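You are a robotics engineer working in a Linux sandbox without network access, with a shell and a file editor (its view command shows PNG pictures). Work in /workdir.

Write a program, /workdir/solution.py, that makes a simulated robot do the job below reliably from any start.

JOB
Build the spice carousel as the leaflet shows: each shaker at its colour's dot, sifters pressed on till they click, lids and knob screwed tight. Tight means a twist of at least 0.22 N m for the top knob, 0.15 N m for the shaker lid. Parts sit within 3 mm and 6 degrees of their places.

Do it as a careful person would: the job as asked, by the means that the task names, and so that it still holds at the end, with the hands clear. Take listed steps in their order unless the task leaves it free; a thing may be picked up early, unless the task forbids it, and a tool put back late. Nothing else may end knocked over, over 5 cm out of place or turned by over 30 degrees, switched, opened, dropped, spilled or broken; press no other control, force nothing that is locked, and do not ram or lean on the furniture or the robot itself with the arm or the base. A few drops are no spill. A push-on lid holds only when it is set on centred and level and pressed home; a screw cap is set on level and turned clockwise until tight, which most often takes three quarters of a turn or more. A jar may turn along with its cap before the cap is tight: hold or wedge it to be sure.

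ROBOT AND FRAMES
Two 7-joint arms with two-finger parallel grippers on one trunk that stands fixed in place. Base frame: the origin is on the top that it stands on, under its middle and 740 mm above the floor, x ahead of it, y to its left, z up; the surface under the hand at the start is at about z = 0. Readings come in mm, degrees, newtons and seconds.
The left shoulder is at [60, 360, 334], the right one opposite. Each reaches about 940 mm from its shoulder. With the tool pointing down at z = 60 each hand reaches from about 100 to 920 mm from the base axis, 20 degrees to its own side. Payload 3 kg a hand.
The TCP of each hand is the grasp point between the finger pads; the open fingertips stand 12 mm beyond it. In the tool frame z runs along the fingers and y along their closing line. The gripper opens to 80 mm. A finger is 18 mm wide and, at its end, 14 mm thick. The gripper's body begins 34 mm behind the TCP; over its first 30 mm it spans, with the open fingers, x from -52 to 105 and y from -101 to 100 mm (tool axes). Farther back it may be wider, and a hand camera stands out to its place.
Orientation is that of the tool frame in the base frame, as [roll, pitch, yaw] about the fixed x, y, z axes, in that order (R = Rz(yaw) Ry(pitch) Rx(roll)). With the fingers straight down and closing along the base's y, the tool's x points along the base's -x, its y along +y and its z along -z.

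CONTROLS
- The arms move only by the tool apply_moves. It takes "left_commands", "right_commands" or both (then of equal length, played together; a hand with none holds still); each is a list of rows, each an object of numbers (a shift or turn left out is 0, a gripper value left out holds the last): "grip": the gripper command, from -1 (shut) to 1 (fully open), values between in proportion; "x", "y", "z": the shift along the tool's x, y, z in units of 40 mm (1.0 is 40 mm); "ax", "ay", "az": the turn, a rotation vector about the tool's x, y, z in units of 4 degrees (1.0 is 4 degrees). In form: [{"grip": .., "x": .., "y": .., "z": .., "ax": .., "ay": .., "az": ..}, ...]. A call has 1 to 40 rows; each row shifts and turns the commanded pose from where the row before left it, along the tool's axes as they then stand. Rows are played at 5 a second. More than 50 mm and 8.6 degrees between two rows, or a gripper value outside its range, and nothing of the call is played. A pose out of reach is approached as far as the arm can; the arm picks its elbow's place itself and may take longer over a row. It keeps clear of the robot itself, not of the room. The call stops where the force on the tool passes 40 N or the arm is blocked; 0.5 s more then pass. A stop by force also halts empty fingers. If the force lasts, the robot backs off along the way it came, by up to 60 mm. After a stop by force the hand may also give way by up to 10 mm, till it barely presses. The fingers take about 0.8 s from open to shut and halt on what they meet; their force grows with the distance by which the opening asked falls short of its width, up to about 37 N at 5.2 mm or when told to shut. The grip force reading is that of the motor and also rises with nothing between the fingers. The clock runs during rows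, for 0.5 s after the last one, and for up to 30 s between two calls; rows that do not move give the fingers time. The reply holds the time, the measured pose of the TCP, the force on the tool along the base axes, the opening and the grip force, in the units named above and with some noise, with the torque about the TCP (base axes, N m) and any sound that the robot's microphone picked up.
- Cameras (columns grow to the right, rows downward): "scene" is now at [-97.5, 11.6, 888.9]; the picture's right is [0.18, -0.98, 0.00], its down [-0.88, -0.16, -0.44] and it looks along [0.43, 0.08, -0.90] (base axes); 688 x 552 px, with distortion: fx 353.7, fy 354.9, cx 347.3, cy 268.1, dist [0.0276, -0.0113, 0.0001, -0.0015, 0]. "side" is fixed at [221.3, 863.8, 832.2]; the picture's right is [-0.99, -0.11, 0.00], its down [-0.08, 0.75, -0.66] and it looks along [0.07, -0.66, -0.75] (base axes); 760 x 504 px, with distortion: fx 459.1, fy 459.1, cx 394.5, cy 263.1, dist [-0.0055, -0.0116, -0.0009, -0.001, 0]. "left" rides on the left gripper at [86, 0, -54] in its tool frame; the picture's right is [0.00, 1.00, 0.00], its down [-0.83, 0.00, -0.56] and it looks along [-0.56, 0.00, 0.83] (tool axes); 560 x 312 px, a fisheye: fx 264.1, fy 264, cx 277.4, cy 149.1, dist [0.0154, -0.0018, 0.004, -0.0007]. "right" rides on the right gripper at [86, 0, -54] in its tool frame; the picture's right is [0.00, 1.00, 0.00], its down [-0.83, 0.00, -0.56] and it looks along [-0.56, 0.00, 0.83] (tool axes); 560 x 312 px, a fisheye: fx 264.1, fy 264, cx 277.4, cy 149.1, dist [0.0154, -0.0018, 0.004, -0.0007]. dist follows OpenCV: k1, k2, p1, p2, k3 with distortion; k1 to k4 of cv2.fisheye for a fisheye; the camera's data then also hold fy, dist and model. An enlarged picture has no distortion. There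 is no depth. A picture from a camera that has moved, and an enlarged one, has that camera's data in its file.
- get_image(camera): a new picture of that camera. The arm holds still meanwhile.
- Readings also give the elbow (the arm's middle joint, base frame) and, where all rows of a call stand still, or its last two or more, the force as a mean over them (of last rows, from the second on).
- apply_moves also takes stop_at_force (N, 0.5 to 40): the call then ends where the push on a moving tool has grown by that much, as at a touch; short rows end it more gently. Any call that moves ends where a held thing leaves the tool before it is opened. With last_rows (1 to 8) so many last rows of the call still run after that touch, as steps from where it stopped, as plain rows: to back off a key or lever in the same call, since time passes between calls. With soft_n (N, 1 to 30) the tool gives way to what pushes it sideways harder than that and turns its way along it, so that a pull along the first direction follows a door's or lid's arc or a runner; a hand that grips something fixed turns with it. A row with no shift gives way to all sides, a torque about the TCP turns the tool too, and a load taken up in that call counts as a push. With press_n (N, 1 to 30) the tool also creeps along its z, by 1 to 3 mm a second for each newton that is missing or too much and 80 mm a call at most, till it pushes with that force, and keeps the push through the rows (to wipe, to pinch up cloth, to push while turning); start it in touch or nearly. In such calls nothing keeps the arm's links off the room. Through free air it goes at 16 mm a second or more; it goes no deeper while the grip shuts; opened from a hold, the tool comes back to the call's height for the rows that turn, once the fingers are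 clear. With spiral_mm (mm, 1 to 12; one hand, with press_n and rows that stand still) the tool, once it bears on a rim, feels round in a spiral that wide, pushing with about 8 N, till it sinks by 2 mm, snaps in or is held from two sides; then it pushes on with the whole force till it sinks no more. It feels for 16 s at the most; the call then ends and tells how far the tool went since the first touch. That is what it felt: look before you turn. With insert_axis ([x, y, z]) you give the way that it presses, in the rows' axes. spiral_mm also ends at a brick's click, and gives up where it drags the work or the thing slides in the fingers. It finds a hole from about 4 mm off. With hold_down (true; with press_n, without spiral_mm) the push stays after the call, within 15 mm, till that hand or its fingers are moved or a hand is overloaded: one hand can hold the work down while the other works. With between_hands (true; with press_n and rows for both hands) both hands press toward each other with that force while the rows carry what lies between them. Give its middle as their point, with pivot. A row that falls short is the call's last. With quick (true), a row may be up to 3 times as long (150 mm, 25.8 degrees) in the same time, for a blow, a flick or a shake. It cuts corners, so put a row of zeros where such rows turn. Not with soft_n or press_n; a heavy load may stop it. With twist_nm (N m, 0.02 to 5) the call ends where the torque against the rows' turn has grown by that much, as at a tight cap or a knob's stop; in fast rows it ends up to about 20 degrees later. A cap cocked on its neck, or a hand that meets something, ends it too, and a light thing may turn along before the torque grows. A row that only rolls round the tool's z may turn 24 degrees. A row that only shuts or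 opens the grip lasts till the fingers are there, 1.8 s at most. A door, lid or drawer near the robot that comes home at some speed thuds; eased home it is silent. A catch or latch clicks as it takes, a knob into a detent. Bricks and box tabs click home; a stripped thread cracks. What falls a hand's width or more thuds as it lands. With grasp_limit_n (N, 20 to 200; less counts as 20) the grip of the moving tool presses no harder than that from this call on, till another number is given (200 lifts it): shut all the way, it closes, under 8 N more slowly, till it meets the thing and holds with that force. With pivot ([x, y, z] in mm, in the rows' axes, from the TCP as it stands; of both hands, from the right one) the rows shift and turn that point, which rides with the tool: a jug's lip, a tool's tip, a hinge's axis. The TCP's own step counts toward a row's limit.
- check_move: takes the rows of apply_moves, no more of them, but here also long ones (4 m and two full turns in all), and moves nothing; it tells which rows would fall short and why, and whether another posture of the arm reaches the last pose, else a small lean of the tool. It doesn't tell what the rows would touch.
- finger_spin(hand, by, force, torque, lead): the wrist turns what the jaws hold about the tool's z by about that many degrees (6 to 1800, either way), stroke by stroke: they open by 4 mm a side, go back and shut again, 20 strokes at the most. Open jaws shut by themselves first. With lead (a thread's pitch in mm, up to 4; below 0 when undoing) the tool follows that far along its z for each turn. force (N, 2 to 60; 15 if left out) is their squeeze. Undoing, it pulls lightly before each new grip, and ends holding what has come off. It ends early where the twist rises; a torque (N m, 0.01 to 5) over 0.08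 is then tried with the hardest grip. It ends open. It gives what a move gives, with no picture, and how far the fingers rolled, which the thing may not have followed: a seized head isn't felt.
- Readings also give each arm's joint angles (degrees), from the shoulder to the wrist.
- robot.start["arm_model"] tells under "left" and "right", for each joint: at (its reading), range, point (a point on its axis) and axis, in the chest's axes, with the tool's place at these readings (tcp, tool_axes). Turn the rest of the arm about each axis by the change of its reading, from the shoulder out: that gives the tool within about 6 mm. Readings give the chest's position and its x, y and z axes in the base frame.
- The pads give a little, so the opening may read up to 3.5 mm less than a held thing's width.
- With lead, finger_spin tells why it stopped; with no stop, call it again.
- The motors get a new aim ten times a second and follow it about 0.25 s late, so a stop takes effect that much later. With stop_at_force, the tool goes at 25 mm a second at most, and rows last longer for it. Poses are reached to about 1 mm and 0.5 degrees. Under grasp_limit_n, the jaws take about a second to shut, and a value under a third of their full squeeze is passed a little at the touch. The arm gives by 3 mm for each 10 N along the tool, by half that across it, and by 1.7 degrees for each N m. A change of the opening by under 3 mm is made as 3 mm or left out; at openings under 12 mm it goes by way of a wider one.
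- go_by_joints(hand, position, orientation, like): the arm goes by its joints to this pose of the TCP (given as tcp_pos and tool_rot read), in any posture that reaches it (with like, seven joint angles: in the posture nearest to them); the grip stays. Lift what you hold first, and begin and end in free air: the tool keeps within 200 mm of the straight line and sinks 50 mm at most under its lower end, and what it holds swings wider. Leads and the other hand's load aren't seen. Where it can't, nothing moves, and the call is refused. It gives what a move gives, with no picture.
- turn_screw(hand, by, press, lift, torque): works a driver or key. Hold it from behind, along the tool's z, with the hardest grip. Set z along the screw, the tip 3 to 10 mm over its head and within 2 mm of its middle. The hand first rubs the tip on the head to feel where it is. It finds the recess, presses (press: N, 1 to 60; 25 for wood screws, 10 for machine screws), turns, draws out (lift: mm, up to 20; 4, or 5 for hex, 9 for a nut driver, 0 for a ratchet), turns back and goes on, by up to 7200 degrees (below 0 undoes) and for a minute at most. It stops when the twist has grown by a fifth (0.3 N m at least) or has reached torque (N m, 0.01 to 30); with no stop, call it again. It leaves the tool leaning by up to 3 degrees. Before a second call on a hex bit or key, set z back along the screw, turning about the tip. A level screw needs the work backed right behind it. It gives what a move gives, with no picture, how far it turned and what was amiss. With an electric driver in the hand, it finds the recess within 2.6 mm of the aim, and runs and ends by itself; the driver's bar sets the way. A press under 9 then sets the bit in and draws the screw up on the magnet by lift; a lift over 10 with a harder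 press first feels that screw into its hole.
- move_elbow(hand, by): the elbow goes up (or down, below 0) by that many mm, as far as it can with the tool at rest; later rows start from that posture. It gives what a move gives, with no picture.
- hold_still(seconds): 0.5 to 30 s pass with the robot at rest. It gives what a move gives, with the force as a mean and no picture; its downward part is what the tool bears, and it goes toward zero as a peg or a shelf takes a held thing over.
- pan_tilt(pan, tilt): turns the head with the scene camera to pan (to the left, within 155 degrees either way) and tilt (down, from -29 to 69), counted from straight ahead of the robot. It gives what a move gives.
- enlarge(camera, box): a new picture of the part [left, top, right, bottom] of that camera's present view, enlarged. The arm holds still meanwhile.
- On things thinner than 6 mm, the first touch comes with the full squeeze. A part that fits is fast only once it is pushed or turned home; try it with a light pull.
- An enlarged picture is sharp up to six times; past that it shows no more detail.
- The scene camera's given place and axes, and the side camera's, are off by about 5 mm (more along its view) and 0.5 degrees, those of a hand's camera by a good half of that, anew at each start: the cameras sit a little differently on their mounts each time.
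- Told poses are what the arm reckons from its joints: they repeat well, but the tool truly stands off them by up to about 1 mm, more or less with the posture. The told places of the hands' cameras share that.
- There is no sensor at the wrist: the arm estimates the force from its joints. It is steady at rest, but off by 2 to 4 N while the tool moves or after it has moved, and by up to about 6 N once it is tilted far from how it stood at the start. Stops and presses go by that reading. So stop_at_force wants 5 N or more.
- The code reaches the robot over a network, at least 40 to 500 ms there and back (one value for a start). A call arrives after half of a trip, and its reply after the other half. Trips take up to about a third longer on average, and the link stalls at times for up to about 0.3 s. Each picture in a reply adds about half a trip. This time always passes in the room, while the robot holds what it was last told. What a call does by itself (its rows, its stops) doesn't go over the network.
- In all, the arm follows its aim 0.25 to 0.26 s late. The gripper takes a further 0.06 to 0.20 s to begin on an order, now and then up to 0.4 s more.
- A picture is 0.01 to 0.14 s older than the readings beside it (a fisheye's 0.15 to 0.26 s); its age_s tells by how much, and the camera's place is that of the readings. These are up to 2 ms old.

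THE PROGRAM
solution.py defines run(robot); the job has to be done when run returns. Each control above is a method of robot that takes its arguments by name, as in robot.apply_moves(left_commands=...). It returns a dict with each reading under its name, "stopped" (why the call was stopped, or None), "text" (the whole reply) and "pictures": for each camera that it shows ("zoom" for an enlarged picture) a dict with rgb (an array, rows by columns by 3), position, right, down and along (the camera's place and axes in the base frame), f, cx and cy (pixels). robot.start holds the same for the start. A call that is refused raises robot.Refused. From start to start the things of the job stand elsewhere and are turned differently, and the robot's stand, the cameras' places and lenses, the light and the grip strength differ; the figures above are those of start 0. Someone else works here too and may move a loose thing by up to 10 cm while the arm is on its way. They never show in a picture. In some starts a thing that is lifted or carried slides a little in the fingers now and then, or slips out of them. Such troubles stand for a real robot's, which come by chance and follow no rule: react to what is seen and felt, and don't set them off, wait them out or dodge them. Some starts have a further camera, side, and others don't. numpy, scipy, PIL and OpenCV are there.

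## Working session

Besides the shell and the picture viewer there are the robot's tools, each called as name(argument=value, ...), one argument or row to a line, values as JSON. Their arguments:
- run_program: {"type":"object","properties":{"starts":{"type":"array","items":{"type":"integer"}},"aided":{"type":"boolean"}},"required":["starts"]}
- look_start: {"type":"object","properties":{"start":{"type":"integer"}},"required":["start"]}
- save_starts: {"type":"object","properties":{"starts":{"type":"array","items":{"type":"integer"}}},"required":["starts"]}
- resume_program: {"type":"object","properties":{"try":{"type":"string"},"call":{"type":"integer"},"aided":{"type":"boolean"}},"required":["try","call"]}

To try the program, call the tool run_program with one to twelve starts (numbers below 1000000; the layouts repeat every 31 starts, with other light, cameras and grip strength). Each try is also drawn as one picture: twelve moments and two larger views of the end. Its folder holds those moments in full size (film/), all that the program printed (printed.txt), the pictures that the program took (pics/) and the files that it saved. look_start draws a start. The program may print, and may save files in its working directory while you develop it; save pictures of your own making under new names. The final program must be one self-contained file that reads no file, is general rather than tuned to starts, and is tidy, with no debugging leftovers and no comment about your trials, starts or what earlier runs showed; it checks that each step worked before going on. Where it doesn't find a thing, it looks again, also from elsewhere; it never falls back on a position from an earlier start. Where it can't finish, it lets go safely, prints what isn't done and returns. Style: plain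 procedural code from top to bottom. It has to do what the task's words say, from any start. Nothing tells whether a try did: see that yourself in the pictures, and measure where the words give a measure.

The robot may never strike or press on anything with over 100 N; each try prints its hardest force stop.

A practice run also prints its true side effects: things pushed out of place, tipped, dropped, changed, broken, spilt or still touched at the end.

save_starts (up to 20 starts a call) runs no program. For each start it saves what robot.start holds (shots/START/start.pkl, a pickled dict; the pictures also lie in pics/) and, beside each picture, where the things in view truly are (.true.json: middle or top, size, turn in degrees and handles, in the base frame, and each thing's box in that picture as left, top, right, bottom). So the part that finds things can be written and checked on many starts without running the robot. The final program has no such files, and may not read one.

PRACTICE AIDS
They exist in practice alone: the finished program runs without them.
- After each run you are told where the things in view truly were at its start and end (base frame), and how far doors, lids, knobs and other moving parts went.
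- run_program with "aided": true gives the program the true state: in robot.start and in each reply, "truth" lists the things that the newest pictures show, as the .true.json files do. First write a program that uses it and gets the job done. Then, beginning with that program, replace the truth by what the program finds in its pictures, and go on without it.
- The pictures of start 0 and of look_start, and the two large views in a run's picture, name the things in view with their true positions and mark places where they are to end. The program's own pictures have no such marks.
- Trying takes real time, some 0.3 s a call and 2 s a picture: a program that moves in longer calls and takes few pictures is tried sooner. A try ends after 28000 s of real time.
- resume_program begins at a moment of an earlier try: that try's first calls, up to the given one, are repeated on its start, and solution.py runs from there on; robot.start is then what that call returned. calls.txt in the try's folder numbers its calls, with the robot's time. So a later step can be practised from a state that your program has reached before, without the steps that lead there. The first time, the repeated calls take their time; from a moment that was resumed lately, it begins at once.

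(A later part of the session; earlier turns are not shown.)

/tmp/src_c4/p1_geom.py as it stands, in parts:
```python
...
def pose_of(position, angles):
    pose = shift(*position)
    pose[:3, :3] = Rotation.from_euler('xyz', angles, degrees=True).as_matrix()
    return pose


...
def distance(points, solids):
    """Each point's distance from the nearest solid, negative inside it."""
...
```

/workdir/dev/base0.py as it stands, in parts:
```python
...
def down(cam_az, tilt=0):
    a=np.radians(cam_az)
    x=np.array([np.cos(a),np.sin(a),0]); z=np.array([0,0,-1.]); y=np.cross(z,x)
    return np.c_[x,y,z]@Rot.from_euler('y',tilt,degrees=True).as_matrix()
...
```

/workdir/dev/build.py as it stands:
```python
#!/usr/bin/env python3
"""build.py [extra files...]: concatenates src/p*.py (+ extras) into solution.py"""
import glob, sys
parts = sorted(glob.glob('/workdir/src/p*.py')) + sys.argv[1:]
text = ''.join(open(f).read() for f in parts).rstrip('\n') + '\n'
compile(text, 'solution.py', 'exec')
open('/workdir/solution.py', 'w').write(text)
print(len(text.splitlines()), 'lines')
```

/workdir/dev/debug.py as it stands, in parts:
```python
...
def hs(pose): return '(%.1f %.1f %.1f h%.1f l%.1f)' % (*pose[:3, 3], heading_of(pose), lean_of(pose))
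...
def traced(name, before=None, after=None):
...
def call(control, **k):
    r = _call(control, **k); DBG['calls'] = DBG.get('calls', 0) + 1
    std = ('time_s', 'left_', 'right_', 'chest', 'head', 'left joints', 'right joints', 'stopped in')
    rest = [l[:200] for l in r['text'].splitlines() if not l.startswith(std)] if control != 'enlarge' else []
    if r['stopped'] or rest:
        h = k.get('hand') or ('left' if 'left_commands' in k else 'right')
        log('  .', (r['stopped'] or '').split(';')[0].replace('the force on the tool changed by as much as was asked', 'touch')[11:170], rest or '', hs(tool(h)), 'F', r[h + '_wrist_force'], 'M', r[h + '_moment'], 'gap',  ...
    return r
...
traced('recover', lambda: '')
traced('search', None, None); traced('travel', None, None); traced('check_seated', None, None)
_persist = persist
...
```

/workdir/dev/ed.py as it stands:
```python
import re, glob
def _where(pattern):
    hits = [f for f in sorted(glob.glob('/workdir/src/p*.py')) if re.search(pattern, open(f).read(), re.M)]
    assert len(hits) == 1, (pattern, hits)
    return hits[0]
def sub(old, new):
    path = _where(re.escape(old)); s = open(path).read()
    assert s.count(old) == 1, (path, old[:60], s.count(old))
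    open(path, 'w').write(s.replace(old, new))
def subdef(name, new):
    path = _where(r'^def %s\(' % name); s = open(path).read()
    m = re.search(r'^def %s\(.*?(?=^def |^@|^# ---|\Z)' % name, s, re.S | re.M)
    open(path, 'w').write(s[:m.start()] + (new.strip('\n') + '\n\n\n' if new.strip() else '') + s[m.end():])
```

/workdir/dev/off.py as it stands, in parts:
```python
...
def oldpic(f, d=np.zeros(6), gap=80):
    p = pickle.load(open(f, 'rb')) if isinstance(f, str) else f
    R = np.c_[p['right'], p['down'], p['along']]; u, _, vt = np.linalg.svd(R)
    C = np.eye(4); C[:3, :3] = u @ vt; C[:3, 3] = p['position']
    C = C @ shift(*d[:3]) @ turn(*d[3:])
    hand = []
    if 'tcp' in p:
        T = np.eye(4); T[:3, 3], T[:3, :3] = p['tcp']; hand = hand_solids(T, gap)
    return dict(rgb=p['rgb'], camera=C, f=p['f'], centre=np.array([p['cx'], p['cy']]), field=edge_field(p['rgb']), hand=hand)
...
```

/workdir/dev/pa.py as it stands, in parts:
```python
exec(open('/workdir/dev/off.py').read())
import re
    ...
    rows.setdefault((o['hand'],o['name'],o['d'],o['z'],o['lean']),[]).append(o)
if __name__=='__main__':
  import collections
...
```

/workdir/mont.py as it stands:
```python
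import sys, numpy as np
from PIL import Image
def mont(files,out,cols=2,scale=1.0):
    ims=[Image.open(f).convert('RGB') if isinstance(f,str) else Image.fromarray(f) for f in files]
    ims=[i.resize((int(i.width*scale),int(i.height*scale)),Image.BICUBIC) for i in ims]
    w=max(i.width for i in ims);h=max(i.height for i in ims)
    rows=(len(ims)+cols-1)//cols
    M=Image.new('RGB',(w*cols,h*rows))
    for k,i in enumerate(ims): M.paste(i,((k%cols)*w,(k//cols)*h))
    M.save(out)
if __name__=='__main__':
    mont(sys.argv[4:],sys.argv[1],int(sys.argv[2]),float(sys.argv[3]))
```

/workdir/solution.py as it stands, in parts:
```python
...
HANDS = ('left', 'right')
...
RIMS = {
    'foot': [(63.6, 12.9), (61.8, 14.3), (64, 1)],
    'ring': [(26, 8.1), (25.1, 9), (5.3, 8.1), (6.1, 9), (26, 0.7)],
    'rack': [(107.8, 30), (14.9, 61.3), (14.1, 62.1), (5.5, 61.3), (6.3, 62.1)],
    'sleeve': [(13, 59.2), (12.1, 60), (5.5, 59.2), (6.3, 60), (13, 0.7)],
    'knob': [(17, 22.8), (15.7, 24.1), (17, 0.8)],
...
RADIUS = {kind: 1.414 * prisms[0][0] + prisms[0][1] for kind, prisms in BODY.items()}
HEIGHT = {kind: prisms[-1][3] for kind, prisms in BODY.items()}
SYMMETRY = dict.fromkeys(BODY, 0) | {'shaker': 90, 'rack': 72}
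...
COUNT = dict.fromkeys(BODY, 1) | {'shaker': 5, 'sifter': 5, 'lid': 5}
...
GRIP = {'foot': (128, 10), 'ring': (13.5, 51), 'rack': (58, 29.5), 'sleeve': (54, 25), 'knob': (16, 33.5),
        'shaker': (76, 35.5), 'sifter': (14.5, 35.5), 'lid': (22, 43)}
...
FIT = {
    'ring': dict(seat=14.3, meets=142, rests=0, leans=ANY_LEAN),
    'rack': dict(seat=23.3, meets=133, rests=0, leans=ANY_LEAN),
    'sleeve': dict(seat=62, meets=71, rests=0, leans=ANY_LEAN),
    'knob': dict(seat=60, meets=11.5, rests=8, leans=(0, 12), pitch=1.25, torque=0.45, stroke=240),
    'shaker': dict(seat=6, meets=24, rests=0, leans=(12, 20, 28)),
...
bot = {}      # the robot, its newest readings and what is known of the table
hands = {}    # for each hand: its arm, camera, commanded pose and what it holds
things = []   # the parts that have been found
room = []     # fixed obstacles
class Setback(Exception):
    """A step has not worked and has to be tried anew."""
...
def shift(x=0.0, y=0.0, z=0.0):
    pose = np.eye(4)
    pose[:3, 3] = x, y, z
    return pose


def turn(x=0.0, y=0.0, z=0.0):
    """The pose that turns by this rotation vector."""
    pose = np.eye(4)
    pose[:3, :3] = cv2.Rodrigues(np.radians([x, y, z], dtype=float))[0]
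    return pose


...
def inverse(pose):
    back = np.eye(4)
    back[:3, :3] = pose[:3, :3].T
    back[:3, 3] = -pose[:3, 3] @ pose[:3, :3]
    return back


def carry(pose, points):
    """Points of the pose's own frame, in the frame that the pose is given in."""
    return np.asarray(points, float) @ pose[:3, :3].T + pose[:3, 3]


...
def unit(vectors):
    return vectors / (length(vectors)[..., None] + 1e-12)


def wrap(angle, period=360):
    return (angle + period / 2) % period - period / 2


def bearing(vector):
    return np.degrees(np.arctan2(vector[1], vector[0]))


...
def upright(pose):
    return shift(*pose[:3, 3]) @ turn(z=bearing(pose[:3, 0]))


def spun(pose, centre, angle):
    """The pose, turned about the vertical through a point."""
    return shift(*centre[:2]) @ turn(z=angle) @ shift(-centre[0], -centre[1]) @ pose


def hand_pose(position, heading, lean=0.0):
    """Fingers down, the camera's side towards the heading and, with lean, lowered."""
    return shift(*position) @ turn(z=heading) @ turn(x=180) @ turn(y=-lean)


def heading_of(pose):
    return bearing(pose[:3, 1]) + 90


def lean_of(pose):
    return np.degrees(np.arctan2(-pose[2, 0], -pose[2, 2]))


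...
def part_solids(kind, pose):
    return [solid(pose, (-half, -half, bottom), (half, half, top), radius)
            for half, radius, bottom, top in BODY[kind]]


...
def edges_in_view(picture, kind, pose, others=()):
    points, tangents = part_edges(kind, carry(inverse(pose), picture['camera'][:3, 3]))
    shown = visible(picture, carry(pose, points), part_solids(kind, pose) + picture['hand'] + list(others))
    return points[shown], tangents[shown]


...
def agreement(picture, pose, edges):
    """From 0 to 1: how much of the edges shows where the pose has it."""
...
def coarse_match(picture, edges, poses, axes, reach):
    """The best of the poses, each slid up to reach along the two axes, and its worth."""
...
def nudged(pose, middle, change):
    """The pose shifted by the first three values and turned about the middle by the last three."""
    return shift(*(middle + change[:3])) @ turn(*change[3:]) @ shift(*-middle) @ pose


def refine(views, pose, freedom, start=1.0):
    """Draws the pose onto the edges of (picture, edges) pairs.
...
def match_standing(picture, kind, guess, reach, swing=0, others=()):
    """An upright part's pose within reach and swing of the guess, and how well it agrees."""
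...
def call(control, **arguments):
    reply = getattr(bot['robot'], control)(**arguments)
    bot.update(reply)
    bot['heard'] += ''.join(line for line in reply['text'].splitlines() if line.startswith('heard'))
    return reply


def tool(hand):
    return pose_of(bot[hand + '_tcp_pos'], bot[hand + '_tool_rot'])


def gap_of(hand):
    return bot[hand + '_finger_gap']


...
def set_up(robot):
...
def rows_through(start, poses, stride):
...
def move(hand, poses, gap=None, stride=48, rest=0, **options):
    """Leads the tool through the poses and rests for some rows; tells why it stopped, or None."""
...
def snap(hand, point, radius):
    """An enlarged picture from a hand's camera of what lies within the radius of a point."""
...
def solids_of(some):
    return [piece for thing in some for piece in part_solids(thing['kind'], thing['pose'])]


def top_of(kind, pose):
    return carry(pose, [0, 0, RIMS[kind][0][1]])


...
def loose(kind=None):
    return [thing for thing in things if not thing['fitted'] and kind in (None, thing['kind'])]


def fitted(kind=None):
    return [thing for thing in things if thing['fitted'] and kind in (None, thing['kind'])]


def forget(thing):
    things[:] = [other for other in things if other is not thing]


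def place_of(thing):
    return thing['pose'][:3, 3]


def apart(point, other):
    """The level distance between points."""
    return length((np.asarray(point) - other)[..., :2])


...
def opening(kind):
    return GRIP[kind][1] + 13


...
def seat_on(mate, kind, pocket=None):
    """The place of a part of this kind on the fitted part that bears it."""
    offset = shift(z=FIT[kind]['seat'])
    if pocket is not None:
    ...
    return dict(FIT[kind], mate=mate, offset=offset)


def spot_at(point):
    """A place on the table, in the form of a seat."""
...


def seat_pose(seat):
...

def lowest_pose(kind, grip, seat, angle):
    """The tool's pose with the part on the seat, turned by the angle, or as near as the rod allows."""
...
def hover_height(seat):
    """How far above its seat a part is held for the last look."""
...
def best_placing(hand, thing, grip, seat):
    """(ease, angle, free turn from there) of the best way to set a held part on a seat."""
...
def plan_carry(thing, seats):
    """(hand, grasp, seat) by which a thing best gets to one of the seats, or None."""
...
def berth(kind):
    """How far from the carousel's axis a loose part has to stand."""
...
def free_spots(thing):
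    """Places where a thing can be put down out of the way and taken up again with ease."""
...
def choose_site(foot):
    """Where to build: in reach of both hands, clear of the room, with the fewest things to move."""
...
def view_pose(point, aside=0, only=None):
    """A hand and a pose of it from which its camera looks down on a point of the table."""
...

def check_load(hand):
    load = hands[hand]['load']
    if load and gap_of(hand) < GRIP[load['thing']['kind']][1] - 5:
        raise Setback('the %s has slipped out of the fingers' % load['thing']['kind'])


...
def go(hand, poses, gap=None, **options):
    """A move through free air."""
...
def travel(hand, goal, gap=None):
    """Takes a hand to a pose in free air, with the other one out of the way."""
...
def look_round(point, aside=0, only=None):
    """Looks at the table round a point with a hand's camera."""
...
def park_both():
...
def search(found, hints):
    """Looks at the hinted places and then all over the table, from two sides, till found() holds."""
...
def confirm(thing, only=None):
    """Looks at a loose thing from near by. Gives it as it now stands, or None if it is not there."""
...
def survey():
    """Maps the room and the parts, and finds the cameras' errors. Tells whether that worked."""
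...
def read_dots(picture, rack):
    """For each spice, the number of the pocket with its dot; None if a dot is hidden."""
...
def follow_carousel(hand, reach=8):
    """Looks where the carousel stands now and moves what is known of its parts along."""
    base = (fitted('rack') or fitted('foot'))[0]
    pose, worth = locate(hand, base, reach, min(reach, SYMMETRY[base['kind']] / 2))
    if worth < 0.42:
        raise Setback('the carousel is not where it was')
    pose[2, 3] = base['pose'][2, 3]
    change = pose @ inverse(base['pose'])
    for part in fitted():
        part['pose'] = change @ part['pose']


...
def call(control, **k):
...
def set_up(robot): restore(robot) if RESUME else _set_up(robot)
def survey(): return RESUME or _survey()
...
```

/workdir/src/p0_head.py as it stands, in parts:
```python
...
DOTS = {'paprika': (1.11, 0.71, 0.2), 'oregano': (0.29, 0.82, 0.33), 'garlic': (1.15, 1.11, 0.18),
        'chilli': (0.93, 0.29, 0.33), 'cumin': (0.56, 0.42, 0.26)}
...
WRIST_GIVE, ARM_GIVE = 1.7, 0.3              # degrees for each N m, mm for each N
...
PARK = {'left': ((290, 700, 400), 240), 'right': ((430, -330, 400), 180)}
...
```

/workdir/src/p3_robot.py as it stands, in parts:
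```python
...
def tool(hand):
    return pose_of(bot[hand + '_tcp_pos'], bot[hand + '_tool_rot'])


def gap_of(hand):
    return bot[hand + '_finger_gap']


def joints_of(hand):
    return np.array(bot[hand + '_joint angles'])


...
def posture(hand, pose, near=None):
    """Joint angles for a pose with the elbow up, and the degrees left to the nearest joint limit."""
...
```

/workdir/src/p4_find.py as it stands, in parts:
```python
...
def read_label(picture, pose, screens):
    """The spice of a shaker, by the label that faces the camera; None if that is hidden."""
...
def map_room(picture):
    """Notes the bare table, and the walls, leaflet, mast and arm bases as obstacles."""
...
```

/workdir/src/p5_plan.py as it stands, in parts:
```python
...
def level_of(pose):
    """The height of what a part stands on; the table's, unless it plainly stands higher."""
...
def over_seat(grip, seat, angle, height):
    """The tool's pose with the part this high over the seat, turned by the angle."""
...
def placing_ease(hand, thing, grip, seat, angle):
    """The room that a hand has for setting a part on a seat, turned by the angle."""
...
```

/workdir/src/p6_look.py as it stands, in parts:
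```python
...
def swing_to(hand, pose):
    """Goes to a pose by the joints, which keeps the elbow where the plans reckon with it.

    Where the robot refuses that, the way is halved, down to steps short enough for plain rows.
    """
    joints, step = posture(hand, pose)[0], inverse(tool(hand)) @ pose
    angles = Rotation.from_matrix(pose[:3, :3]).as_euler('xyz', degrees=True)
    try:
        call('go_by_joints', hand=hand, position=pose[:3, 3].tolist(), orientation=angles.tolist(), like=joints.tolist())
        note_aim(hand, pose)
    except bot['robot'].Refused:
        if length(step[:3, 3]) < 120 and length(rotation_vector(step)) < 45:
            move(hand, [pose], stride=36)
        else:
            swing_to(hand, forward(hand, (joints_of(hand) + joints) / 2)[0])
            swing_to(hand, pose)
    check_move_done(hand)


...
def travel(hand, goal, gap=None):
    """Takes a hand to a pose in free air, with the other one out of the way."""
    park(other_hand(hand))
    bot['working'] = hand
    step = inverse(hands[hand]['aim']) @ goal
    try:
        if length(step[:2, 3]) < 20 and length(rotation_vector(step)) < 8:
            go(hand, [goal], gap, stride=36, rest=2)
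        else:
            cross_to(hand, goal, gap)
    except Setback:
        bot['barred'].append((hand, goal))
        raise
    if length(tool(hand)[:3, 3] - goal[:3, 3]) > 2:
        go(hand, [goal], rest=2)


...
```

```bash
cd /workdir && cat > /tmp/e2.py <<'E'
exec(open('/workdir/dev/ed.py').read())
subdef('check_load', '''
def has_lost(hand):
    load = hands[hand]['load']
    return load and gap_of(hand) < GRIP[load['thing']['kind']][1] - 5


def check_load(hand):
    if has_lost(hand):
        raise Setback('the %s has slipped out of the fingers' % hands[hand]['load']['thing']['kind'])
''')
sub("""    except Setback:
        bot['barred'].append((hand, goal))
        raise
""", """    except Setback:
        if not has_lost(hand):
            bot['barred'].append((hand, goal))
        raise
""")
subdef('locate', '''
def screens_round(hand, thing):
    """What may hide a thing from a hand's camera."""
    load = hands[hand]['load']
    screens = solids_of(other for other in things if other is not thing and other is not (load and load['thing'])
                        and apart(place_of(other), place_of(thing)) < 200)
    if load:
        screens += part_solids(load['thing']['kind'], tool(hand) @ load['grip'])
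    return screens + room[2:]


def locate(hand, thing, reach, swing=0):
    """A close look at an upright thing near its known pose: its pose and how well that agrees."""
    kind = thing['kind']
    bot['picture'] = snap(hand, carry(thing['pose'], [0, 0, 0.7 * RIMS[kind][0][1]]),
                          1.15 * max(RADIUS[kind], 0.55 * RIMS[kind][0][1]) + reach)
    return match_standing(bot['picture'], kind, thing['pose'], reach, swing, screens_round(hand, thing))


def viewpoints(point, **options):
    """Takes a hand to one side of a point after the other, and yields the hand each time."""
    for aside in (0, 70, -70, 140):
        hand, pose = view_pose(point, aside, **options)
        if hand:
            travel(hand, pose, 80)
            yield hand


def name_spice(shaker):
    """Reads a shaker's label from the side."""
    for hand in viewpoints(place_of(shaker), leans=(10, 0, -8)):
        pose, worth = locate(hand, shaker, 10, 6)
        spice = worth > 0.5 and read_label(bot['picture'], pose, screens_round(hand, shaker))
        if spice:
            return spice
    raise Setback('the label of a shaker cannot be read')
''')
E
python3 /tmp/e2.py
cat > src/p7_work.py <<'E'
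# ---------------------------------------------------------------- handling parts

def fit_in_hand(picture, kind, pose, reach):
    """A held part's pose in a picture, free to have slid and swung between the fingers."""
    axes, middle = picture['tool'][:3, :3].T, picture['tool'][:3, 3]
    for swings in (np.arange(-28, 29, 4), np.arange(-3, 4, 1.5))[reach < 5:]:
        edges = edges_in_view(picture, kind, pose)
        if len(edges[0]) < 12:
            return pose, 0.0
        poses = [nudged(pose, middle, np.r_[0, 0, 0, swing * axes[1]]) for swing in sorted(swings, key=abs)]
        pose, step = coarse_match(picture, edges, poses, axes[[0, 2]], reach)
        reach = 2 * step
    freedom = [np.r_[3 * axes[0], 0, 0, 0], np.r_[0.3 * axes[1], 0, 0, 0], np.r_[2 * axes[2], 0, 0, 0],
               np.r_[0, 0, 0, 3 * axes[1]]]
    if SYMMETRY[kind]:
        freedom += [np.r_[0, 0, 0, 3 * pose[:3, 2]], np.r_[0, 0, 0, 0.5 * axes[0]]]
    pose = refine([(picture, edges)], pose, freedom, 0.5)
    return pose, agreement(picture, pose, edges)


def snap_load(hand, kind, pose):
    height = RIMS[kind][0][1]
    return snap(hand, carry(pose, [0, 0, height / 2]), 1.15 * max(RADIUS[kind], height / 2) + 8)


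def look_in_hand(hand):
    """Measures anew how the part sits in the fingers, against the look that it had when taken.

    Tells whether it could be made out.
    """
    load = hands[hand]['load']
    kind, pose = load['thing']['kind'], tool(hand) @ load['grip'] @ inverse(load['bias'])
    picture = snap_load(hand, kind, pose)
    seen, worth = fit_in_hand(picture, kind, pose, 2)
    if worth < 0.88 * load['worth']:
        seen, worth = max((seen, worth), fit_in_hand(picture, kind, pose, 12), key=lambda fit: fit[1])
    if worth > 0.6 * load['worth']:
        load['grip'] = inverse(tool(hand)) @ seen @ load['bias']
    return worth > 0.6 * load['worth']


def take(hand, thing, grasp):
    """Grips a loose thing, notes how it sits in the fingers and lifts it."""
    kind, (_, width) = thing['kind'], GRIP[thing['kind']]
    travel(hand, grasp @ shift(z=-70), opening(kind))
    pose, worth = locate(hand, thing, 8, SYMMETRY[kind] / 8)
    if worth < 0.5 or apart(pose[:3, 3], place_of(thing)) > 7:
        lose_sight_of(thing)
        raise Setback('the %s is no longer where it was' % kind)
    pose[2, 3] = level_of(pose)
    lead = HEIGHT[kind] + level_of(thing['pose']) - grasp[2, 3] + 22
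    grasp = shift(*(pose[:2, 3] - place_of(thing)[:2]), pose[2, 3] - level_of(thing['pose'])) @ grasp
    thing['pose'] = pose
    go(hand, [grasp @ shift(z=-lead)])
    go(hand, [grasp], stop_at_force=10, rest=1)
    go(hand, [], 0)
    if abs(gap_of(hand) - width) > 3.5:
        raise Setback('the fingers have missed the %s' % kind)
    across = unit(tool(hand)[:3, 1] * [1, 1, 0])
    pose = shift(*across * (across @ (tool(hand)[:3, 3] - pose[:3, 3]))) @ pose
    seen, worth = fit_in_hand(snap_load(hand, kind, pose), kind, pose, 3)
    if SYMMETRY[kind]:
        pose = pose @ turn(z=bearing((inverse(pose) @ seen)[:3, 0]))
    if apart(top_of(kind, seen), top_of(kind, pose)) > 1:
        pose = shift(*(top_of(kind, seen) - top_of(kind, pose))[:2]) @ pose
    hands[hand]['load'] = dict(thing=thing, grip=inverse(tool(hand)) @ pose, bias=inverse(seen) @ pose, worth=worth)
    lift = 26 if pose[2, 3] else 6
    go(hand, [shift(z=lift) @ tool(hand), shift(z=lift) @ tool(hand) @ shift(z=lift - 70)], stride=20)


def let_go(hand, rise=65):
    """Opens the fingers where they stand and draws the hand up."""
    thing, grip = hands[hand]['load']['thing'], hands[hand]['load']['grip']
    thing['pose'], hands[hand]['load'] = upright(tool(hand) @ grip), None
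    move(hand, [], opening(thing['kind']))
    go(hand, [shift(z=rise) @ tool(hand)], stride=24, rest=2)


def put_down(hand, spot):
    """Sets the held part down on a spot of the table."""
    load = hands[hand]['load']
    worth, angle, _ = best_placing(hand, load['thing'], load['grip'], spot)
    if worth <= 0:
        raise Setback('no room to set the %s down' % load['thing']['kind'])
    travel(hand, over_seat(load['grip'], spot, angle, hover_height(spot)))
    sure = look_in_hand(hand)
    go(hand, [over_seat(load['grip'], spot, angle, 8 if sure else 25)], stride=24, rest=2)
    move(hand, [over_seat(load['grip'], spot, angle, -2 if sure else -20)], stride=3, stop_at_force=7)
    check_load(hand)
    let_go(hand)
    load['thing']['pose'][2, 3] = 0


def follow_carousel(hand, reach=8):
    """Looks where the carousel stands now and moves what is known of its parts along.

    Tells whether it was there.
    """
    base = (fitted('rack') or fitted('foot'))[0]
    pose, worth = locate(hand, base, reach, min(reach, SYMMETRY[base['kind']] / 2))
    if worth > 0.42:
        pose[2, 3] = base['pose'][2, 3]
        move_carousel(pose @ inverse(base['pose']))
    return worth > 0.42


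def move_carousel(change):
    for part in fitted():
        part['pose'] = change @ part['pose']


def height_over(hand, seat):
    """How far the held part is above its seat."""
    return (tool(hand) @ hands[hand]['load']['grip'])[2, 3] - seat_pose(seat)[2, 3]


def downwards(hand):
    return -tool(hand)[2, :3]


def sight_seat(hand, kind, mate):
    """Looks, from over the seat, where the part that bears it stands now."""
    if kind != 'rack' and not follow_carousel(hand):
        raise Setback('the carousel is not where it was')
    if mate['kind'] not in ('foot', 'rack'):
        pose, worth = locate(hand, mate, 4, SYMMETRY[mate['kind']] / 15)
        if worth < 0.42:
            raise Setback('the %s is not where it was' % mate['kind'])
        mate['pose'] = pose


def bring(hand, seat):
    """Sets the held part on its seat, or over the rod. Tells how far the hand can turn it there."""
    load = hands[hand]['load']
    thing, kind = load['thing'], load['thing']['kind']
    for attempt in range(4):
        worth, angle, stroke = best_placing(hand, thing, load['grip'], seat)
        if worth <= 0:
            raise Setback('no room to set the %s on its place' % kind)
        travel(hand, over_seat(load['grip'], seat, angle, hover_height(seat)))
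        for height in (seat['meets'] + 12, seat['meets'] + 4):
            if not look_in_hand(hand):
                raise Setback('the %s does not sit in the fingers as it should' % kind)
            if height > seat['meets'] + 4:
                sight_seat(hand, kind, seat['mate'])
            if placing_ease(hand, thing, load['grip'], seat, angle) <= 0:
                break
            go(hand, [over_seat(load['grip'], seat, angle, height)], stride=24, rest=2)
        else:
            if lower_onto(hand, seat, angle, attempt or kind != 'shaker'):
                return stroke
            go(hand, [shift(z=seat['meets'] + 25 - height_over(hand, seat)) @ tool(hand)], stride=15)
    raise Setback('the %s will not go onto its place' % kind)


def lower_onto(hand, seat, angle, feel):
    """Lowers the held part till it touches and, with feel, finds the way in. Tells whether it is down."""
    load = hands[hand]['load']
    kind = load['thing']['kind']
    goal = lowest_pose(kind, load['grip'], seat, angle)
    if kind not in ('ring', 'rack'):
        goal = shift(z=seat['rests'] - 2) @ goal
    move(hand, [goal], stride=3, stop_at_force=7)
    check_load(hand)
    if feel and height_over(hand, seat) > seat['rests'] + 2:
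        move(hand, [], rest=5, press_n=8, spiral_mm=3, insert_axis=downwards(hand).tolist())
        check_load(hand)
        if height_over(hand, seat) < seat['meets'] - 2:
            move(hand, [shift(z=goal[2, 3] - tool(hand)[2, 3]) @ tool(hand)], stop_at_force=8)
    return height_over(hand, seat) < seat['rests'] + 2


def clicked():
    return 'snap' in bot['heard'] or 'click' in bot['heard']


def press_sifter(hand, seat):
    """Lets the sifter go and presses it with the shut fingertips. Tells whether it has clicked."""
    bot['heard'] = ''
    let_go(hand, 28)
    slant = lean_of(tool(hand))
    touch = hand_pose(carry(seat_pose(seat), [0, 0, HEIGHT['sifter'] + 5]), heading_of(tool(hand)), slant)
    touch = touch @ shift(-9 * np.sign(slant), 0, -12)
    go(hand, [shift(z=6) @ touch], 0, rest=4)
    move(hand, [touch], rest=1, stride=4)
    idle, step = bot[hand + '_wrist_force'][2], rows_through(np.eye(4), [shift(*1.4 * downwards(hand))], 40)
    for _ in range(14):
        if clicked() or bot['stopped'] or bot[hand + '_wrist_force'][2] - idle > 30:
            break
        call('apply_moves', **{hand + '_commands': step})
    hands[hand]['aim'] = tool(hand)
    move(hand, [shift(z=20) @ tool(hand)], stride=10)
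    go(hand, [shift(z=40) @ tool(hand)], opening('sifter'), rest=2)
    return clicked()


def swing_round(hand, centre, angle, sink=0.0, **options):
    """Turns the tool about the vertical through a point, anticlockwise, sinking as it goes."""
    start, count = hands[hand]['aim'], int(abs(angle) / 8.2) + 1
    return move(hand, [shift(z=-sink * share) @ spun(start, centre, angle * share)
                       for share in np.linspace(0, 1, count + 1)[1:]], **options)


def twist(hand, asked):
    """The torque against a clockwise turn, by the reading and by the wrist's lag behind the asked heading."""
    reading = -np.array(bot[hand + '_moment']) @ tool(hand)[:3, 2]
    return (reading + wrap(heading_of(tool(hand)) - asked) / WRIST_GIVE) / 2


def tighten(hand, centre, asked, angle, torque):
    """Turns clockwise in small steps, pushing so that the carousel stays. Tells whether the twist was reached."""
    idle, twists = bot[hand + '_wrist_force'][2], []
    for turned in range(3, int(angle) + 1, 3):
        lack = 9 - (bot[hand + '_wrist_force'][2] - idle)
        if swing_round(hand, centre, -3, np.clip(lack * ARM_GIVE, 0, 1) * (turned < 30 or lack < 6)):
            break
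        twists.append(twist(hand, asked - turned))
        if len(twists) > 2 and np.mean(twists[-3:]) > torque:
            return True
    return False


def screw_down(hand, seat, stroke):
    """Turns the held knob or lid clockwise, stroke by stroke. Tells whether it has become tight.

    The thread runs free for most of its length; the twist felt there is the measure for the rest.
    """
    load, start = hands[hand]['load'], tool(hand)
    kind, centre = load['thing']['kind'], (start @ load['grip'])[:3, 3]
    free, idle = seat['thread'] - 15, [0.1]
    for turned in range(0, seat['thread'] + 300, stroke):
        if turned:
            start = shift(z=tool(hand)[2, 3] - start[2, 3]) @ start
            move(hand, [], opening(kind))
            swing_round(hand, centre, (heading_of(start) - heading_of(tool(hand)) + 20) % 360 - 20)
            move(hand, [start], rest=1)
            move(hand, [], 0)
        quick, asked = np.clip(free - turned, 0, stroke), heading_of(tool(hand))
        move(hand, [shift(z=-1.5) @ hands[hand]['aim']])
        if quick and swing_round(hand, centre, -quick, seat['pitch'] * quick / 360, twist_nm=0.7):
            free = 0
            continue
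        if quick:
            idle.append(twist(hand, asked - quick))
        if tighten(hand, centre, asked - quick, stroke - quick, seat['torque'] + np.median(idle)):
            return turned + stroke > seat['thread'] - 60
    return False


E
cat > src/p8_job.py <<'E'
# ---------------------------------------------------------------- the job

def recover():
    """Frees the hands after a setback: what is still held is put down, and they rise."""
    for hand in HANDS:
        load = hands[hand]['load']
        hands[hand]['aim'] = tool(hand)
        if has_lost(hand):
            load['thing']['pose'] = upright(tool(hand) @ load['grip'])
            lose_sight_of(load['thing'])
            hands[hand]['load'] = load = None
        if load:
            spots = (spot for spot in free_spots(load['thing'], hand)
                     if best_placing(hand, load['thing'], load['grip'], spot)[0] > 3)
            spot = next(spots, None)
            if not spot:
                raise Setback('no free spot for the %s' % load['thing']['kind'])
            put_down(hand, spot)
        elif tool(hand)[2, 3] < 200:
            move(hand, [], min(max(gap_of(hand) + 13, 40), 80))
            move(hand, [tool(hand) @ shift(z=-50)], stride=20)


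def persist(step, *arguments):
    """Carries out a step, and after a setback frees the hands and tries again. Tells whether it worked."""
    bot['barred'] = []
    for attempt in range(12):
        try:
            if attempt:
                recover()
            if attempt == 7:
                bot['barred'] = []
            bot['attempt'] = attempt
            step(*arguments)
            return True
        except (Setback, bot['robot'].Refused) as setback:
            print('%.0f s: %s' % (bot['time_s'], setback))
    return False


def fresh(kind, key):
    """The loose part of this kind that the key ranks first, just seen from near by."""
    for _ in range(4):
        search(lambda: loose(kind), [bot.get('last seen', place_of(things[0]))])
        thing = min(loose(kind), key=key)
        bot['last seen'] = place_of(thing)
        if place_of(thing)[2] > 20 or (thing := confirm(thing)):
            return thing
    raise Setback('the %s cannot be made out' % kind)


def carry_to(thing, spots):
    plan = spots and plan_carry(thing, spots)
    if not plan:
        raise Setback('no way to take the %s' % thing['kind'])
    hand, grasp, spot = plan
    take(hand, thing, grasp)
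    put_down(hand, spot)


def set_aside(thing):
    """Moves a thing to a place where it is out of the way and easier to take."""
    carry_to(thing, free_spots(thing, 'left' if place_of(thing)[1] > 60 else 'right'))


def stand_foot():
    """The foot is stood where both hands can work on it, with nothing in the way."""
    if bot['site'] is None:
        bot['site'] = choose_site(fresh('foot', lambda thing: thing['blur']))
    for _ in range(14):
        look_round(bot['site'])
        crowd = [thing for thing in loose() if thing['kind'] != 'foot'
                 and apart(place_of(thing), bot['site']) < berth(thing['kind']) - 4]
        if crowd:
            thing = confirm(max(crowd, key=lambda thing: HEIGHT[thing['kind']]))
            if thing:
                set_aside(thing)
        else:
            foot = fresh('foot', lambda thing: thing['blur'])
            if apart(place_of(foot), bot['site']) < 8:
                foot.update(fitted=True, pose=shift(*place_of(foot)[:2]))
                return
            carry_to(foot, [spot_at(bot['site'])])
    raise Setback('the place for the carousel is not clear yet')


def find_carousel():
    """Looks where the carousel stands and, if the rack is on, which pocket has which dot."""
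    base = (fitted('rack') or fitted('foot'))[0]
    for hand in viewpoints(place_of(base)):
        if not (follow_carousel(hand, 25) or follow_carousel(hand, 110)):
            continue
        if base['kind'] == 'foot':
            if len(fitted()) == 1 and apart(place_of(base), bot['site']) > 15:
                base['fitted'] = False
            return
        pockets = read_dots(bot['picture'], base['pose'], screens_round(hand, base))
        if pockets:
            slip = 72 * (pockets['cumin'] - base.setdefault('pockets', pockets)['cumin'])
            move_carousel(spun(np.eye(4), place_of(base), slip))
            return
    raise Setback('the carousel cannot be made out')


def open_seats(kind, spice=None):
    """The seats that wait for a part of this kind; for a shaker, those of its spice or of any."""
    if kind == 'shaker':
        rack, taken = fitted('rack')[0], [shaker['spice'] for shaker in fitted('shaker')]
        return [dict(seat_on(rack, kind, pocket), spice=name) for name, pocket in rack['pockets'].items()
                if name not in taken and spice in (None, name)]
    return [seat_on(mate, kind) for mate in fitted(FIT[kind]['on'])
            if not any(part['mate'] is mate for part in fitted(kind))]


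def check_seated(hand, thing, seat, sure):
    """Looks whether a part sits on its seat, as a click or a twist may have made sure, and notes it as fitted."""
    kind, goal = thing['kind'], seat_pose(seat)
    thing['pose'] = goal
    pose, worth = locate(hand, thing, 4, {'rack': 36, 'shaker': 6}.get(kind, 0))
    seated = worth > 0.42 and apart(pose[:3, 3], goal[:3, 3]) < 3.5 and abs(pose[2, 3] - goal[2, 3]) < 2.3
    if not (seated or sure):
        thing['pose'] = pose
        if worth < 0.42:
            lose_sight_of(thing)
        raise Setback('the %s does not sit on its place' % kind)
    if seated:
        thing['pose'] = shift(z=goal[2, 3] - pose[2, 3]) @ pose
    thing.update(fitted=True, mate=seat['mate'], spice=seat.get('spice'))


def fit_next(kind):
    """Takes a loose part of this kind to its seat and fixes it there."""
    for _ in range(3):
        thing = fresh(kind, lambda thing: apart(place_of(thing), bot['site']))
        seats = open_seats(kind, kind == 'shaker' and name_spice(thing) or None)
        if not seats:
            raise Setback('no place is left for this %s' % kind)
        plan = plan_carry(thing, seats)
        if plan:
            break
        set_aside(thing)
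    else:
        raise Setback('no way to bring the %s to its place' % kind)
    hand, grasp, seat = plan
    if kind == 'rack':
        grip = inverse(grasp) @ thing['pose']
        travel(hand, shift(z=100) @ lowest_pose(kind, grip, seat, best_placing(hand, thing, grip, seat)[1]))
        if not follow_carousel(hand):
            raise Setback('the foot is not where it was')
    take(hand, thing, grasp)
    stroke = bring(hand, seat)
    if kind == 'sifter':
        sure = press_sifter(hand, seat)
    else:
        sure = stroke and screw_down(hand, seat, stroke)
        if kind == 'lid':
            swing_round(hand, seat_pose(seat)[:3, 3], 5.5)
        let_go(hand)
    check_seated(hand, thing, seat, sure)


def due():
    """The kinds of parts that are still to be fitted, in the leaflet's order."""
    return [kind for kind in ('foot', *FIT) if len(fitted(kind)) < COUNT[kind]]


def advance():
    """Does the leaflet's next step."""
    if fitted() and (bot['attempt'] or due()[0] == 'shaker' and not fitted('shaker')):
        find_carousel()
    if fitted():
        fit_next(due()[0])
    else:
        stand_foot()


def withdraw():
    recover()
    park_both()


def run(robot):
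    set_up(robot)
    if survey():
        while due() and persist(advance):
            pass
    if not persist(withdraw):
        for hand in HANDS:
            if hands[hand]['load']:
                move(hand, [shift(z=-tool(hand)[2, 3]) @ tool(hand)], stride=5, stop_at_force=6)
                move(hand, [], 80)
                move(hand, [shift(z=100) @ tool(hand)], stride=20)
    for kind in due():
        print('not done: %d x %s' % (COUNT[kind] - len(fitted(kind)), kind))
E
cat > /tmp/e3.py <<'E'
exec(open('/workdir/dev/ed.py').read())
sub('''def place_of(thing):''', '''def lose_sight_of(thing):
    bot['last seen'] = place_of(thing) * [1, 1, 0]
    forget(thing)


def place_of(thing):''')
E
python3 /tmp/e3.py; python3 dev/build.py; python3 -m pyflakes solution.py 2>&1 | head
```

```text
1802 lines
python3.13: No module named pyflakes
```

```bash
cd /workdir && cat > /tmp/e4.py <<'E'
exec(open('/workdir/dev/ed.py').read())
subdef('bring', '''
def close_in(hand, seat, angle, height):
    """Measures the grip anew and, if the hand then has room, brings the part to this height over its seat."""
    load = hands[hand]['load']
    if not look_in_hand(hand):
        raise Setback('the %s does not sit in the fingers as it should' % load['thing']['kind'])
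    roomy = placing_ease(hand, load['thing'], load['grip'], seat, angle) > 0
    if roomy:
        go(hand, [over_seat(load['grip'], seat, angle, height)], stride=24, rest=2)
    return roomy


def bring(hand, seat):
    """Sets the held part on its seat, or over the rod. Tells how far the hand can turn it there."""
    load = hands[hand]['load']
    kind = load['thing']['kind']
    for attempt in range(4):
        worth, angle, stroke = best_placing(hand, load['thing'], load['grip'], seat)
        if worth <= 0:
            raise Setback('no room to set the %s on its place' % kind)
        travel(hand, over_seat(load['grip'], seat, angle, hover_height(seat)))
        sight_seat(hand, kind, seat['mate'])
        if (close_in(hand, seat, angle, seat['meets'] + 12) and close_in(hand, seat, angle, seat['meets'] + 4)
                and lower_onto(hand, seat, angle, attempt or kind != 'shaker')):
            return stroke
        go(hand, [shift(z=hover_height(seat) - height_over(hand, seat)) @ tool(hand)], stride=15)
    raise Setback('the %s will not go onto its place' % kind)
''')
sub("""    move(hand, [touch], rest=1, stride=4)
    idle, step = bot[hand + '_wrist_force'][2], rows_through(np.eye(4), [shift(*1.4 * downwards(hand))], 40)
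    for _ in range(14):
        if clicked() or bot['stopped'] or bot[hand + '_wrist_force'][2] - idle > 30:
""", """    idle, step = push_of(hand), rows_through(np.eye(4), [shift(*1.4 * downwards(hand))], 40)
    move(hand, [touch], rest=1, stride=4)
    for _ in range(14):
        if clicked() or bot['stopped'] or push_of(hand) - idle > 30:
""")
sub("""    idle, twists = bot[hand + '_wrist_force'][2], []
""", """    idle, twists = push_of(hand), []
""")
sub("""        lack = 9 - (bot[hand + '_wrist_force'][2] - idle)
        if swing_round(hand, centre, -3, np.clip(lack * ARM_GIVE, 0, 1) * (turned < 30 or lack < 6)):
            break
""", """        if swing_round(hand, centre, -3, np.clip((idle + 8 - push_of(hand)) * ARM_GIVE, 0, 1)):
            break
""")
sub("""        if len(twists) > 2 and np.mean(twists[-3:]) > torque:
            return True
""", """        if len(twists) > 2 and np.mean(twists[-3:]) > torque:
            move(hand, [shift(z=max(push_of(hand) - idle, 0) * ARM_GIVE) @ hands[hand]['aim']])
            return True
""")
sub('''def joints_of(hand):''', '''def push_of(hand):
    """The force with which the tool bears down."""
    return bot[hand + '_wrist_force'][2]


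def joints_of(hand):''')
subdef('find_carousel', '''
def find_carousel():
    """Looks where the carousel stands and, while the rack is empty, which pocket has which dot."""
    base = (fitted('rack') or fitted('foot'))[0]
    for hand in viewpoints(place_of(base)):
        if not (follow_carousel(hand, 25) or follow_carousel(hand, 110)):
            continue
        if len(fitted()) == 1:
            base['fitted'] = apart(place_of(base), bot['site']) < 15
        if base['kind'] == 'foot' or fitted('shaker'):
            return
        base['pockets'] = read_dots(bot['picture'], base['pose'], screens_round(hand, base))
        if base['pockets']:
            return
    raise Setback('the carousel cannot be made out')
''')
subdef('move_carousel', '')
sub("""        move_carousel(pose @ inverse(base['pose']))
""", """        change = pose @ inverse(base['pose'])
        for part in fitted():
            part['pose'] = change @ part['pose']
""")
sub("""        seats = open_seats(kind, kind == 'shaker' and name_spice(thing) or None)
""", """        seats = open_seats(kind, name_spice(thing) if kind == 'shaker' else None)
""")
import re
s=open('dev/debug.py').read()
s=re.sub(r"traced\('turn_stroke'.*\n","traced('tighten', None, lambda r, h, c, asked, angle, torque: '%s angle %s limit %.2f %s' % (r, angle, torque, st(h)))\ntraced('screw_down', None, lambda r, h, *a: '%s %s' % (r, st(h)))\n",s)
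s=re.sub(r"traced\('twist'.*\n","traced('twist', None, lambda r, h, asked: '%.2f lag %.1f Fz %.1f %s' % (r, wrap(heading_of(tool(h)) - asked), push_of(h), hs(tool(h))))\n",s)
s=re.sub(r"traced\('press_home'.*\n","traced('press_sifter', None, lambda r, h, l: '%s' % r)\n",s)
s=re.sub(r"traced\('read_dots'.*\n","traced('read_dots', None, lambda r, *a: r)\ntraced('spice_of', None, lambda r, c, k: '%s %s' % (r, c.round(2).tolist()))\n",s)
s=re.sub(r"traced\('open_seats'.*\n","traced('put_down', lambda h, s: '%s %s' % (h, seat_pose(s)[:2, 3]))\ntraced('lower_onto', None, lambda r, h, s, *a: '%s over %.1f %s' % (r, height_over(h, s), st(h)))\n",s)
s=s.replace("traced('search', None, None)","traced('find_carousel', lambda: ''); traced('search', None, None)")
open('dev/debug.py','w').write(s)
E
python3 /tmp/e4.py; sed -i 's/press_home -> False/press_sifter -> False\\|screw_down -> False/' dev/ev
cat > dev/fake.py <<'E'
#!/usr/bin/env python3
"""fake.py STATE_START SEED...: runs the planner on a kinematic stand-in for the robot"""
import sys, copy, os, io, contextlib
exec(open('/workdir/dev/off.py').read())
class Refused(Exception): pass
W = dict(truth=[], log=[], calls=0)
def setpose(h, T, joints):
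    bot[h + '_tcp_pos'] = T[:3, 3].tolist(); bot[h + '_tool_rot'] = Rotation.from_matrix(T[:3, :3]).as_euler('xyz', degrees=True).tolist()
    bot[h + '_joint angles'] = joints.tolist()
def call(control, **k):
    W['calls'] += 1; bot['time_s'] += 1; bot['stopped'] = None
    if control == 'go_by_joints':
        setpose(k['hand'], pose_of(k['position'], k['orientation']), np.array(k['like']))
    if control == 'apply_moves':
        h = 'left' if 'left_commands' in k else 'right'; T = tool(h); j = joints_of(h)
        for r in k[h + '_commands']:
            T = T @ shift(*[40 * r.get(a, 0) for a in 'xyz']) @ turn(*[4 * r.get(a, 0) for a in ('ax', 'ay', 'az')])
            if 'grip' in r: bot[h + '_finger_gap'] = (r['grip'] + 1) * 40 or W.get('width', 0)
        j, spare = posture(h, T, j)
        if spare < -1: W['log'].append('LIMIT %s %s %.0f' % (h, T[:3, 3].round(), spare))
        setpose(h, T, j)
    return bot
def snap(hand, point, radius): return dict(point=np.array(point), radius=radius)
def scene_snap(point, radius): return dict(point=np.array(point), radius=radius)
def take_in(p):
    for t in W['truth']:
        if not t['fitted'] and apart(place_of(t), p['point']) < 200:
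            t['seen'] = bot['time_s']
            if not any(t is o for o in things): things.append(t)
    bot['time_s'] += 0.1
def locate(hand, thing, reach, swing=0):
    bot['picture'] = None; W['width'] = GRIP[thing['kind']][1]; W['last'] = thing
    return thing['pose'].copy(), 0.8
def fit_in_hand(picture, kind, pose, reach): return pose, 0.8
def snap_load(*a): return None
def read_label(*a): return W['last']['name']
def read_dots(*a): return dict(zip(DOTS, range(5)))
def clicked(): return True
def screw_down(hand, seat, stroke): W['strokes'].append(int(stroke)); return True
_put = put_down
def put_down(hand, spot):
    t = hands[hand]['load']['thing']; W['moves'].append('%s%s>%s' % (t['kind'], place_of(t)[:2].astype(int), seat_pose(spot)[:2, 3].astype(int))); _put(hand, spot)
def state(s):
    d = sorted(glob.glob('/workdir/runs/01[78]_start%d' % s))[-1]
    for f in sorted(glob.glob(d + '/state_c*.pkl')):
        st = pickle.load(open(f, 'rb'))
        if len(st[0]) >= 20 and st[3].get('site') is None and st[1]['right']['mount'].any(): best = st
    return best, d
def trial(s, seed):
    (t, h, r, b, _, start), d = state(s)
    class R: pass
    robot = R(); robot.start = start; robot.Refused = Refused
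    set_up(robot); map_room(load(d + '/e*_overview.pkl')); bot['stopped'] = None
    for hand in HANDS:
        T = hand_pose(*PARK[hand]); setpose(hand, T, posture(hand, T)[0]); hands[hand]['aim'] = T
    rng = np.random.default_rng(seed); names = iter(DOTS); placed = []; left = dict(COUNT)
    for x in sorted(t, key=lambda x: (-RADIUS[x['kind']], x['blur'])):
        if not left[x['kind']]: continue
        left[x['kind']] -= 1
        for k in range(300 if seed else 0):
            p = place_of(x) * [1, 1, 0] + np.r_[rng.normal(0, 50 + k / 5, 2), 0]
            tb = bot['table']; R_ = RADIUS[x['kind']]
            if (distance(p + [0, 0, 20], room) > R_ + 12 and 80 < p[0] < tb['back'] - R_ - 30 and tb['right'] + R_ + 30 < p[1] < tb['left'] - R_ - 30
                    and distance(p + [0, 0, 120], room[2:3]) > R_ and all(apart(p, place_of(o)) > R_ + RADIUS[o['kind']] + 25 for o in placed)):
                x['pose'] = shift(*p) @ turn(z=rng.uniform(0, 360)); break
        x['pose'][2, 3] = 0; x['seen'] = 0
        if x['kind'] == 'shaker': x['name'] = next(names)
        placed.append(x)
    W.update(truth=placed, log=[], moves=[], strokes=[], calls=0); things[:] = placed
    t0 = time.time(); out = io.StringIO()
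    with contextlib.redirect_stdout(out):
        while due() and persist(advance): pass
        persist(withdraw)
    msgs = [l.split(': ', 1)[1] for l in out.getvalue().splitlines()]
    print(s, seed, 'DUE %s %s' % (due()[0], [place_of(x)[:2].round() for x in loose(due()[0])]) if due() else 'ok', '%.0fs' % (time.time() - t0), 'site', bot['site'] is not None and bot['site'][:2].round(), 'moves', len(W['moves']), 'strokes', W['strokes'], {m: msgs.count(m) for m in msgs}, W['log'][:3], flush=True)
    if os.environ.get('V'): print(W['moves'])
if __name__ == '__main__':
    for a in sys.argv[1:]:
        s, seed = map(int, a.split(':')); trial(s, seed)
E
chmod +x dev/fake.py; export OMP_NUM_THREADS=1; (V=1 timeout 560 dev/fake.py 0:0 1:0 2:0 3:0 4:0 > /tmp/f1.txt 2>&1 &); V=1 timeout 560 dev/fake.py 5:0 6:0 7:0 8:0 > /tmp/f2.txt 2>&1; sleep 20; cat /tmp/f1.txt /tmp/f2.txt | cut -c1-400
```

```text
0 0 ok 33s site [320. 140.] moves 5 strokes [240, 100, 100, 100, 70, 40] {} []
['sleeve[316 208]>[440  20]', 'lid[330  72]>[480 -60]', 'sifter[286 149]>[480 220]', 'foot[227 332]>[320 140]', 'sifter[ 194 -300]>[ 380 -120]']
1 0 ok 57s site [320. 160.] moves 6 strokes [240, 100, 70, 100, 100, 40] {'no clear way for the left hand': 4} []
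['shaker[430  84]>[ 400 -100]', 'lid[331  60]>[320 -80]', 'lid[383 149]>[220   0]', 'sifter[269 152]>[560 -40]', 'foot[318 301]>[320 160]', 'lid[ 286 -314]>[ 460 -260]']
2 0 DUE ring [array([204., 361.])] 30s site [300. 140.] moves 5 strokes [] {'no clear way for the right hand': 2, 'no way to take the ring': 10} []
['shaker[401 180]>[560 -20]', 'lid[260  36]>[260 -40]', 'lid[371  86]>[180 -40]', 'sifter[167  61]>[ 360 -200]', 'foot[157 190]>[300 140]']
3 0 ok 28s site [355. 146.] moves 1 strokes [240, 100, 100, 100, 100, 40] {} []
5 0 ok 36s site [360. 200.] moves 3 strokes [160, 80, 100, 100, 100, 40] {} []
['shaker[391 105]>[200 -40]', 'sleeve[353 178]>[360  20]', 'foot[226 219]>[360 200]']
6 0 ok 33s site [280. 120.] moves 3 strokes [240, 100, 100, 70, 100, 30] {'no clear way for the right hand': 2} []
['sifter[346  63]>[ 340 -180]', 'foot[343 181]>[280 120]', 'sifter[186 -14]>[ 480 -300]']
7 0 ok 39s site [320. 160.] moves 5 strokes [240, 100, 70, 100, 100, 40] {} []
['shaker[404  77]>[440  20]', 'lid[224  94]>[340 -80]', 'lid[245 176]>[180 -40]', 'foot[382 211]>[320 160]', 'lid[ 277 -291]>[ 400 -120]']
8 0 ok 31s site [340. 160.] moves 5 strokes [240, 100, 70, 100, 100, 40] {} []
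['shaker[475 149]>[380 -40]', 'sleeve[405 174]>[500 220]', 'lid[310 111]>[520 100]', 'foot[274 275]>[340 160]', 'lid[520 100]>[460 -20]']
```

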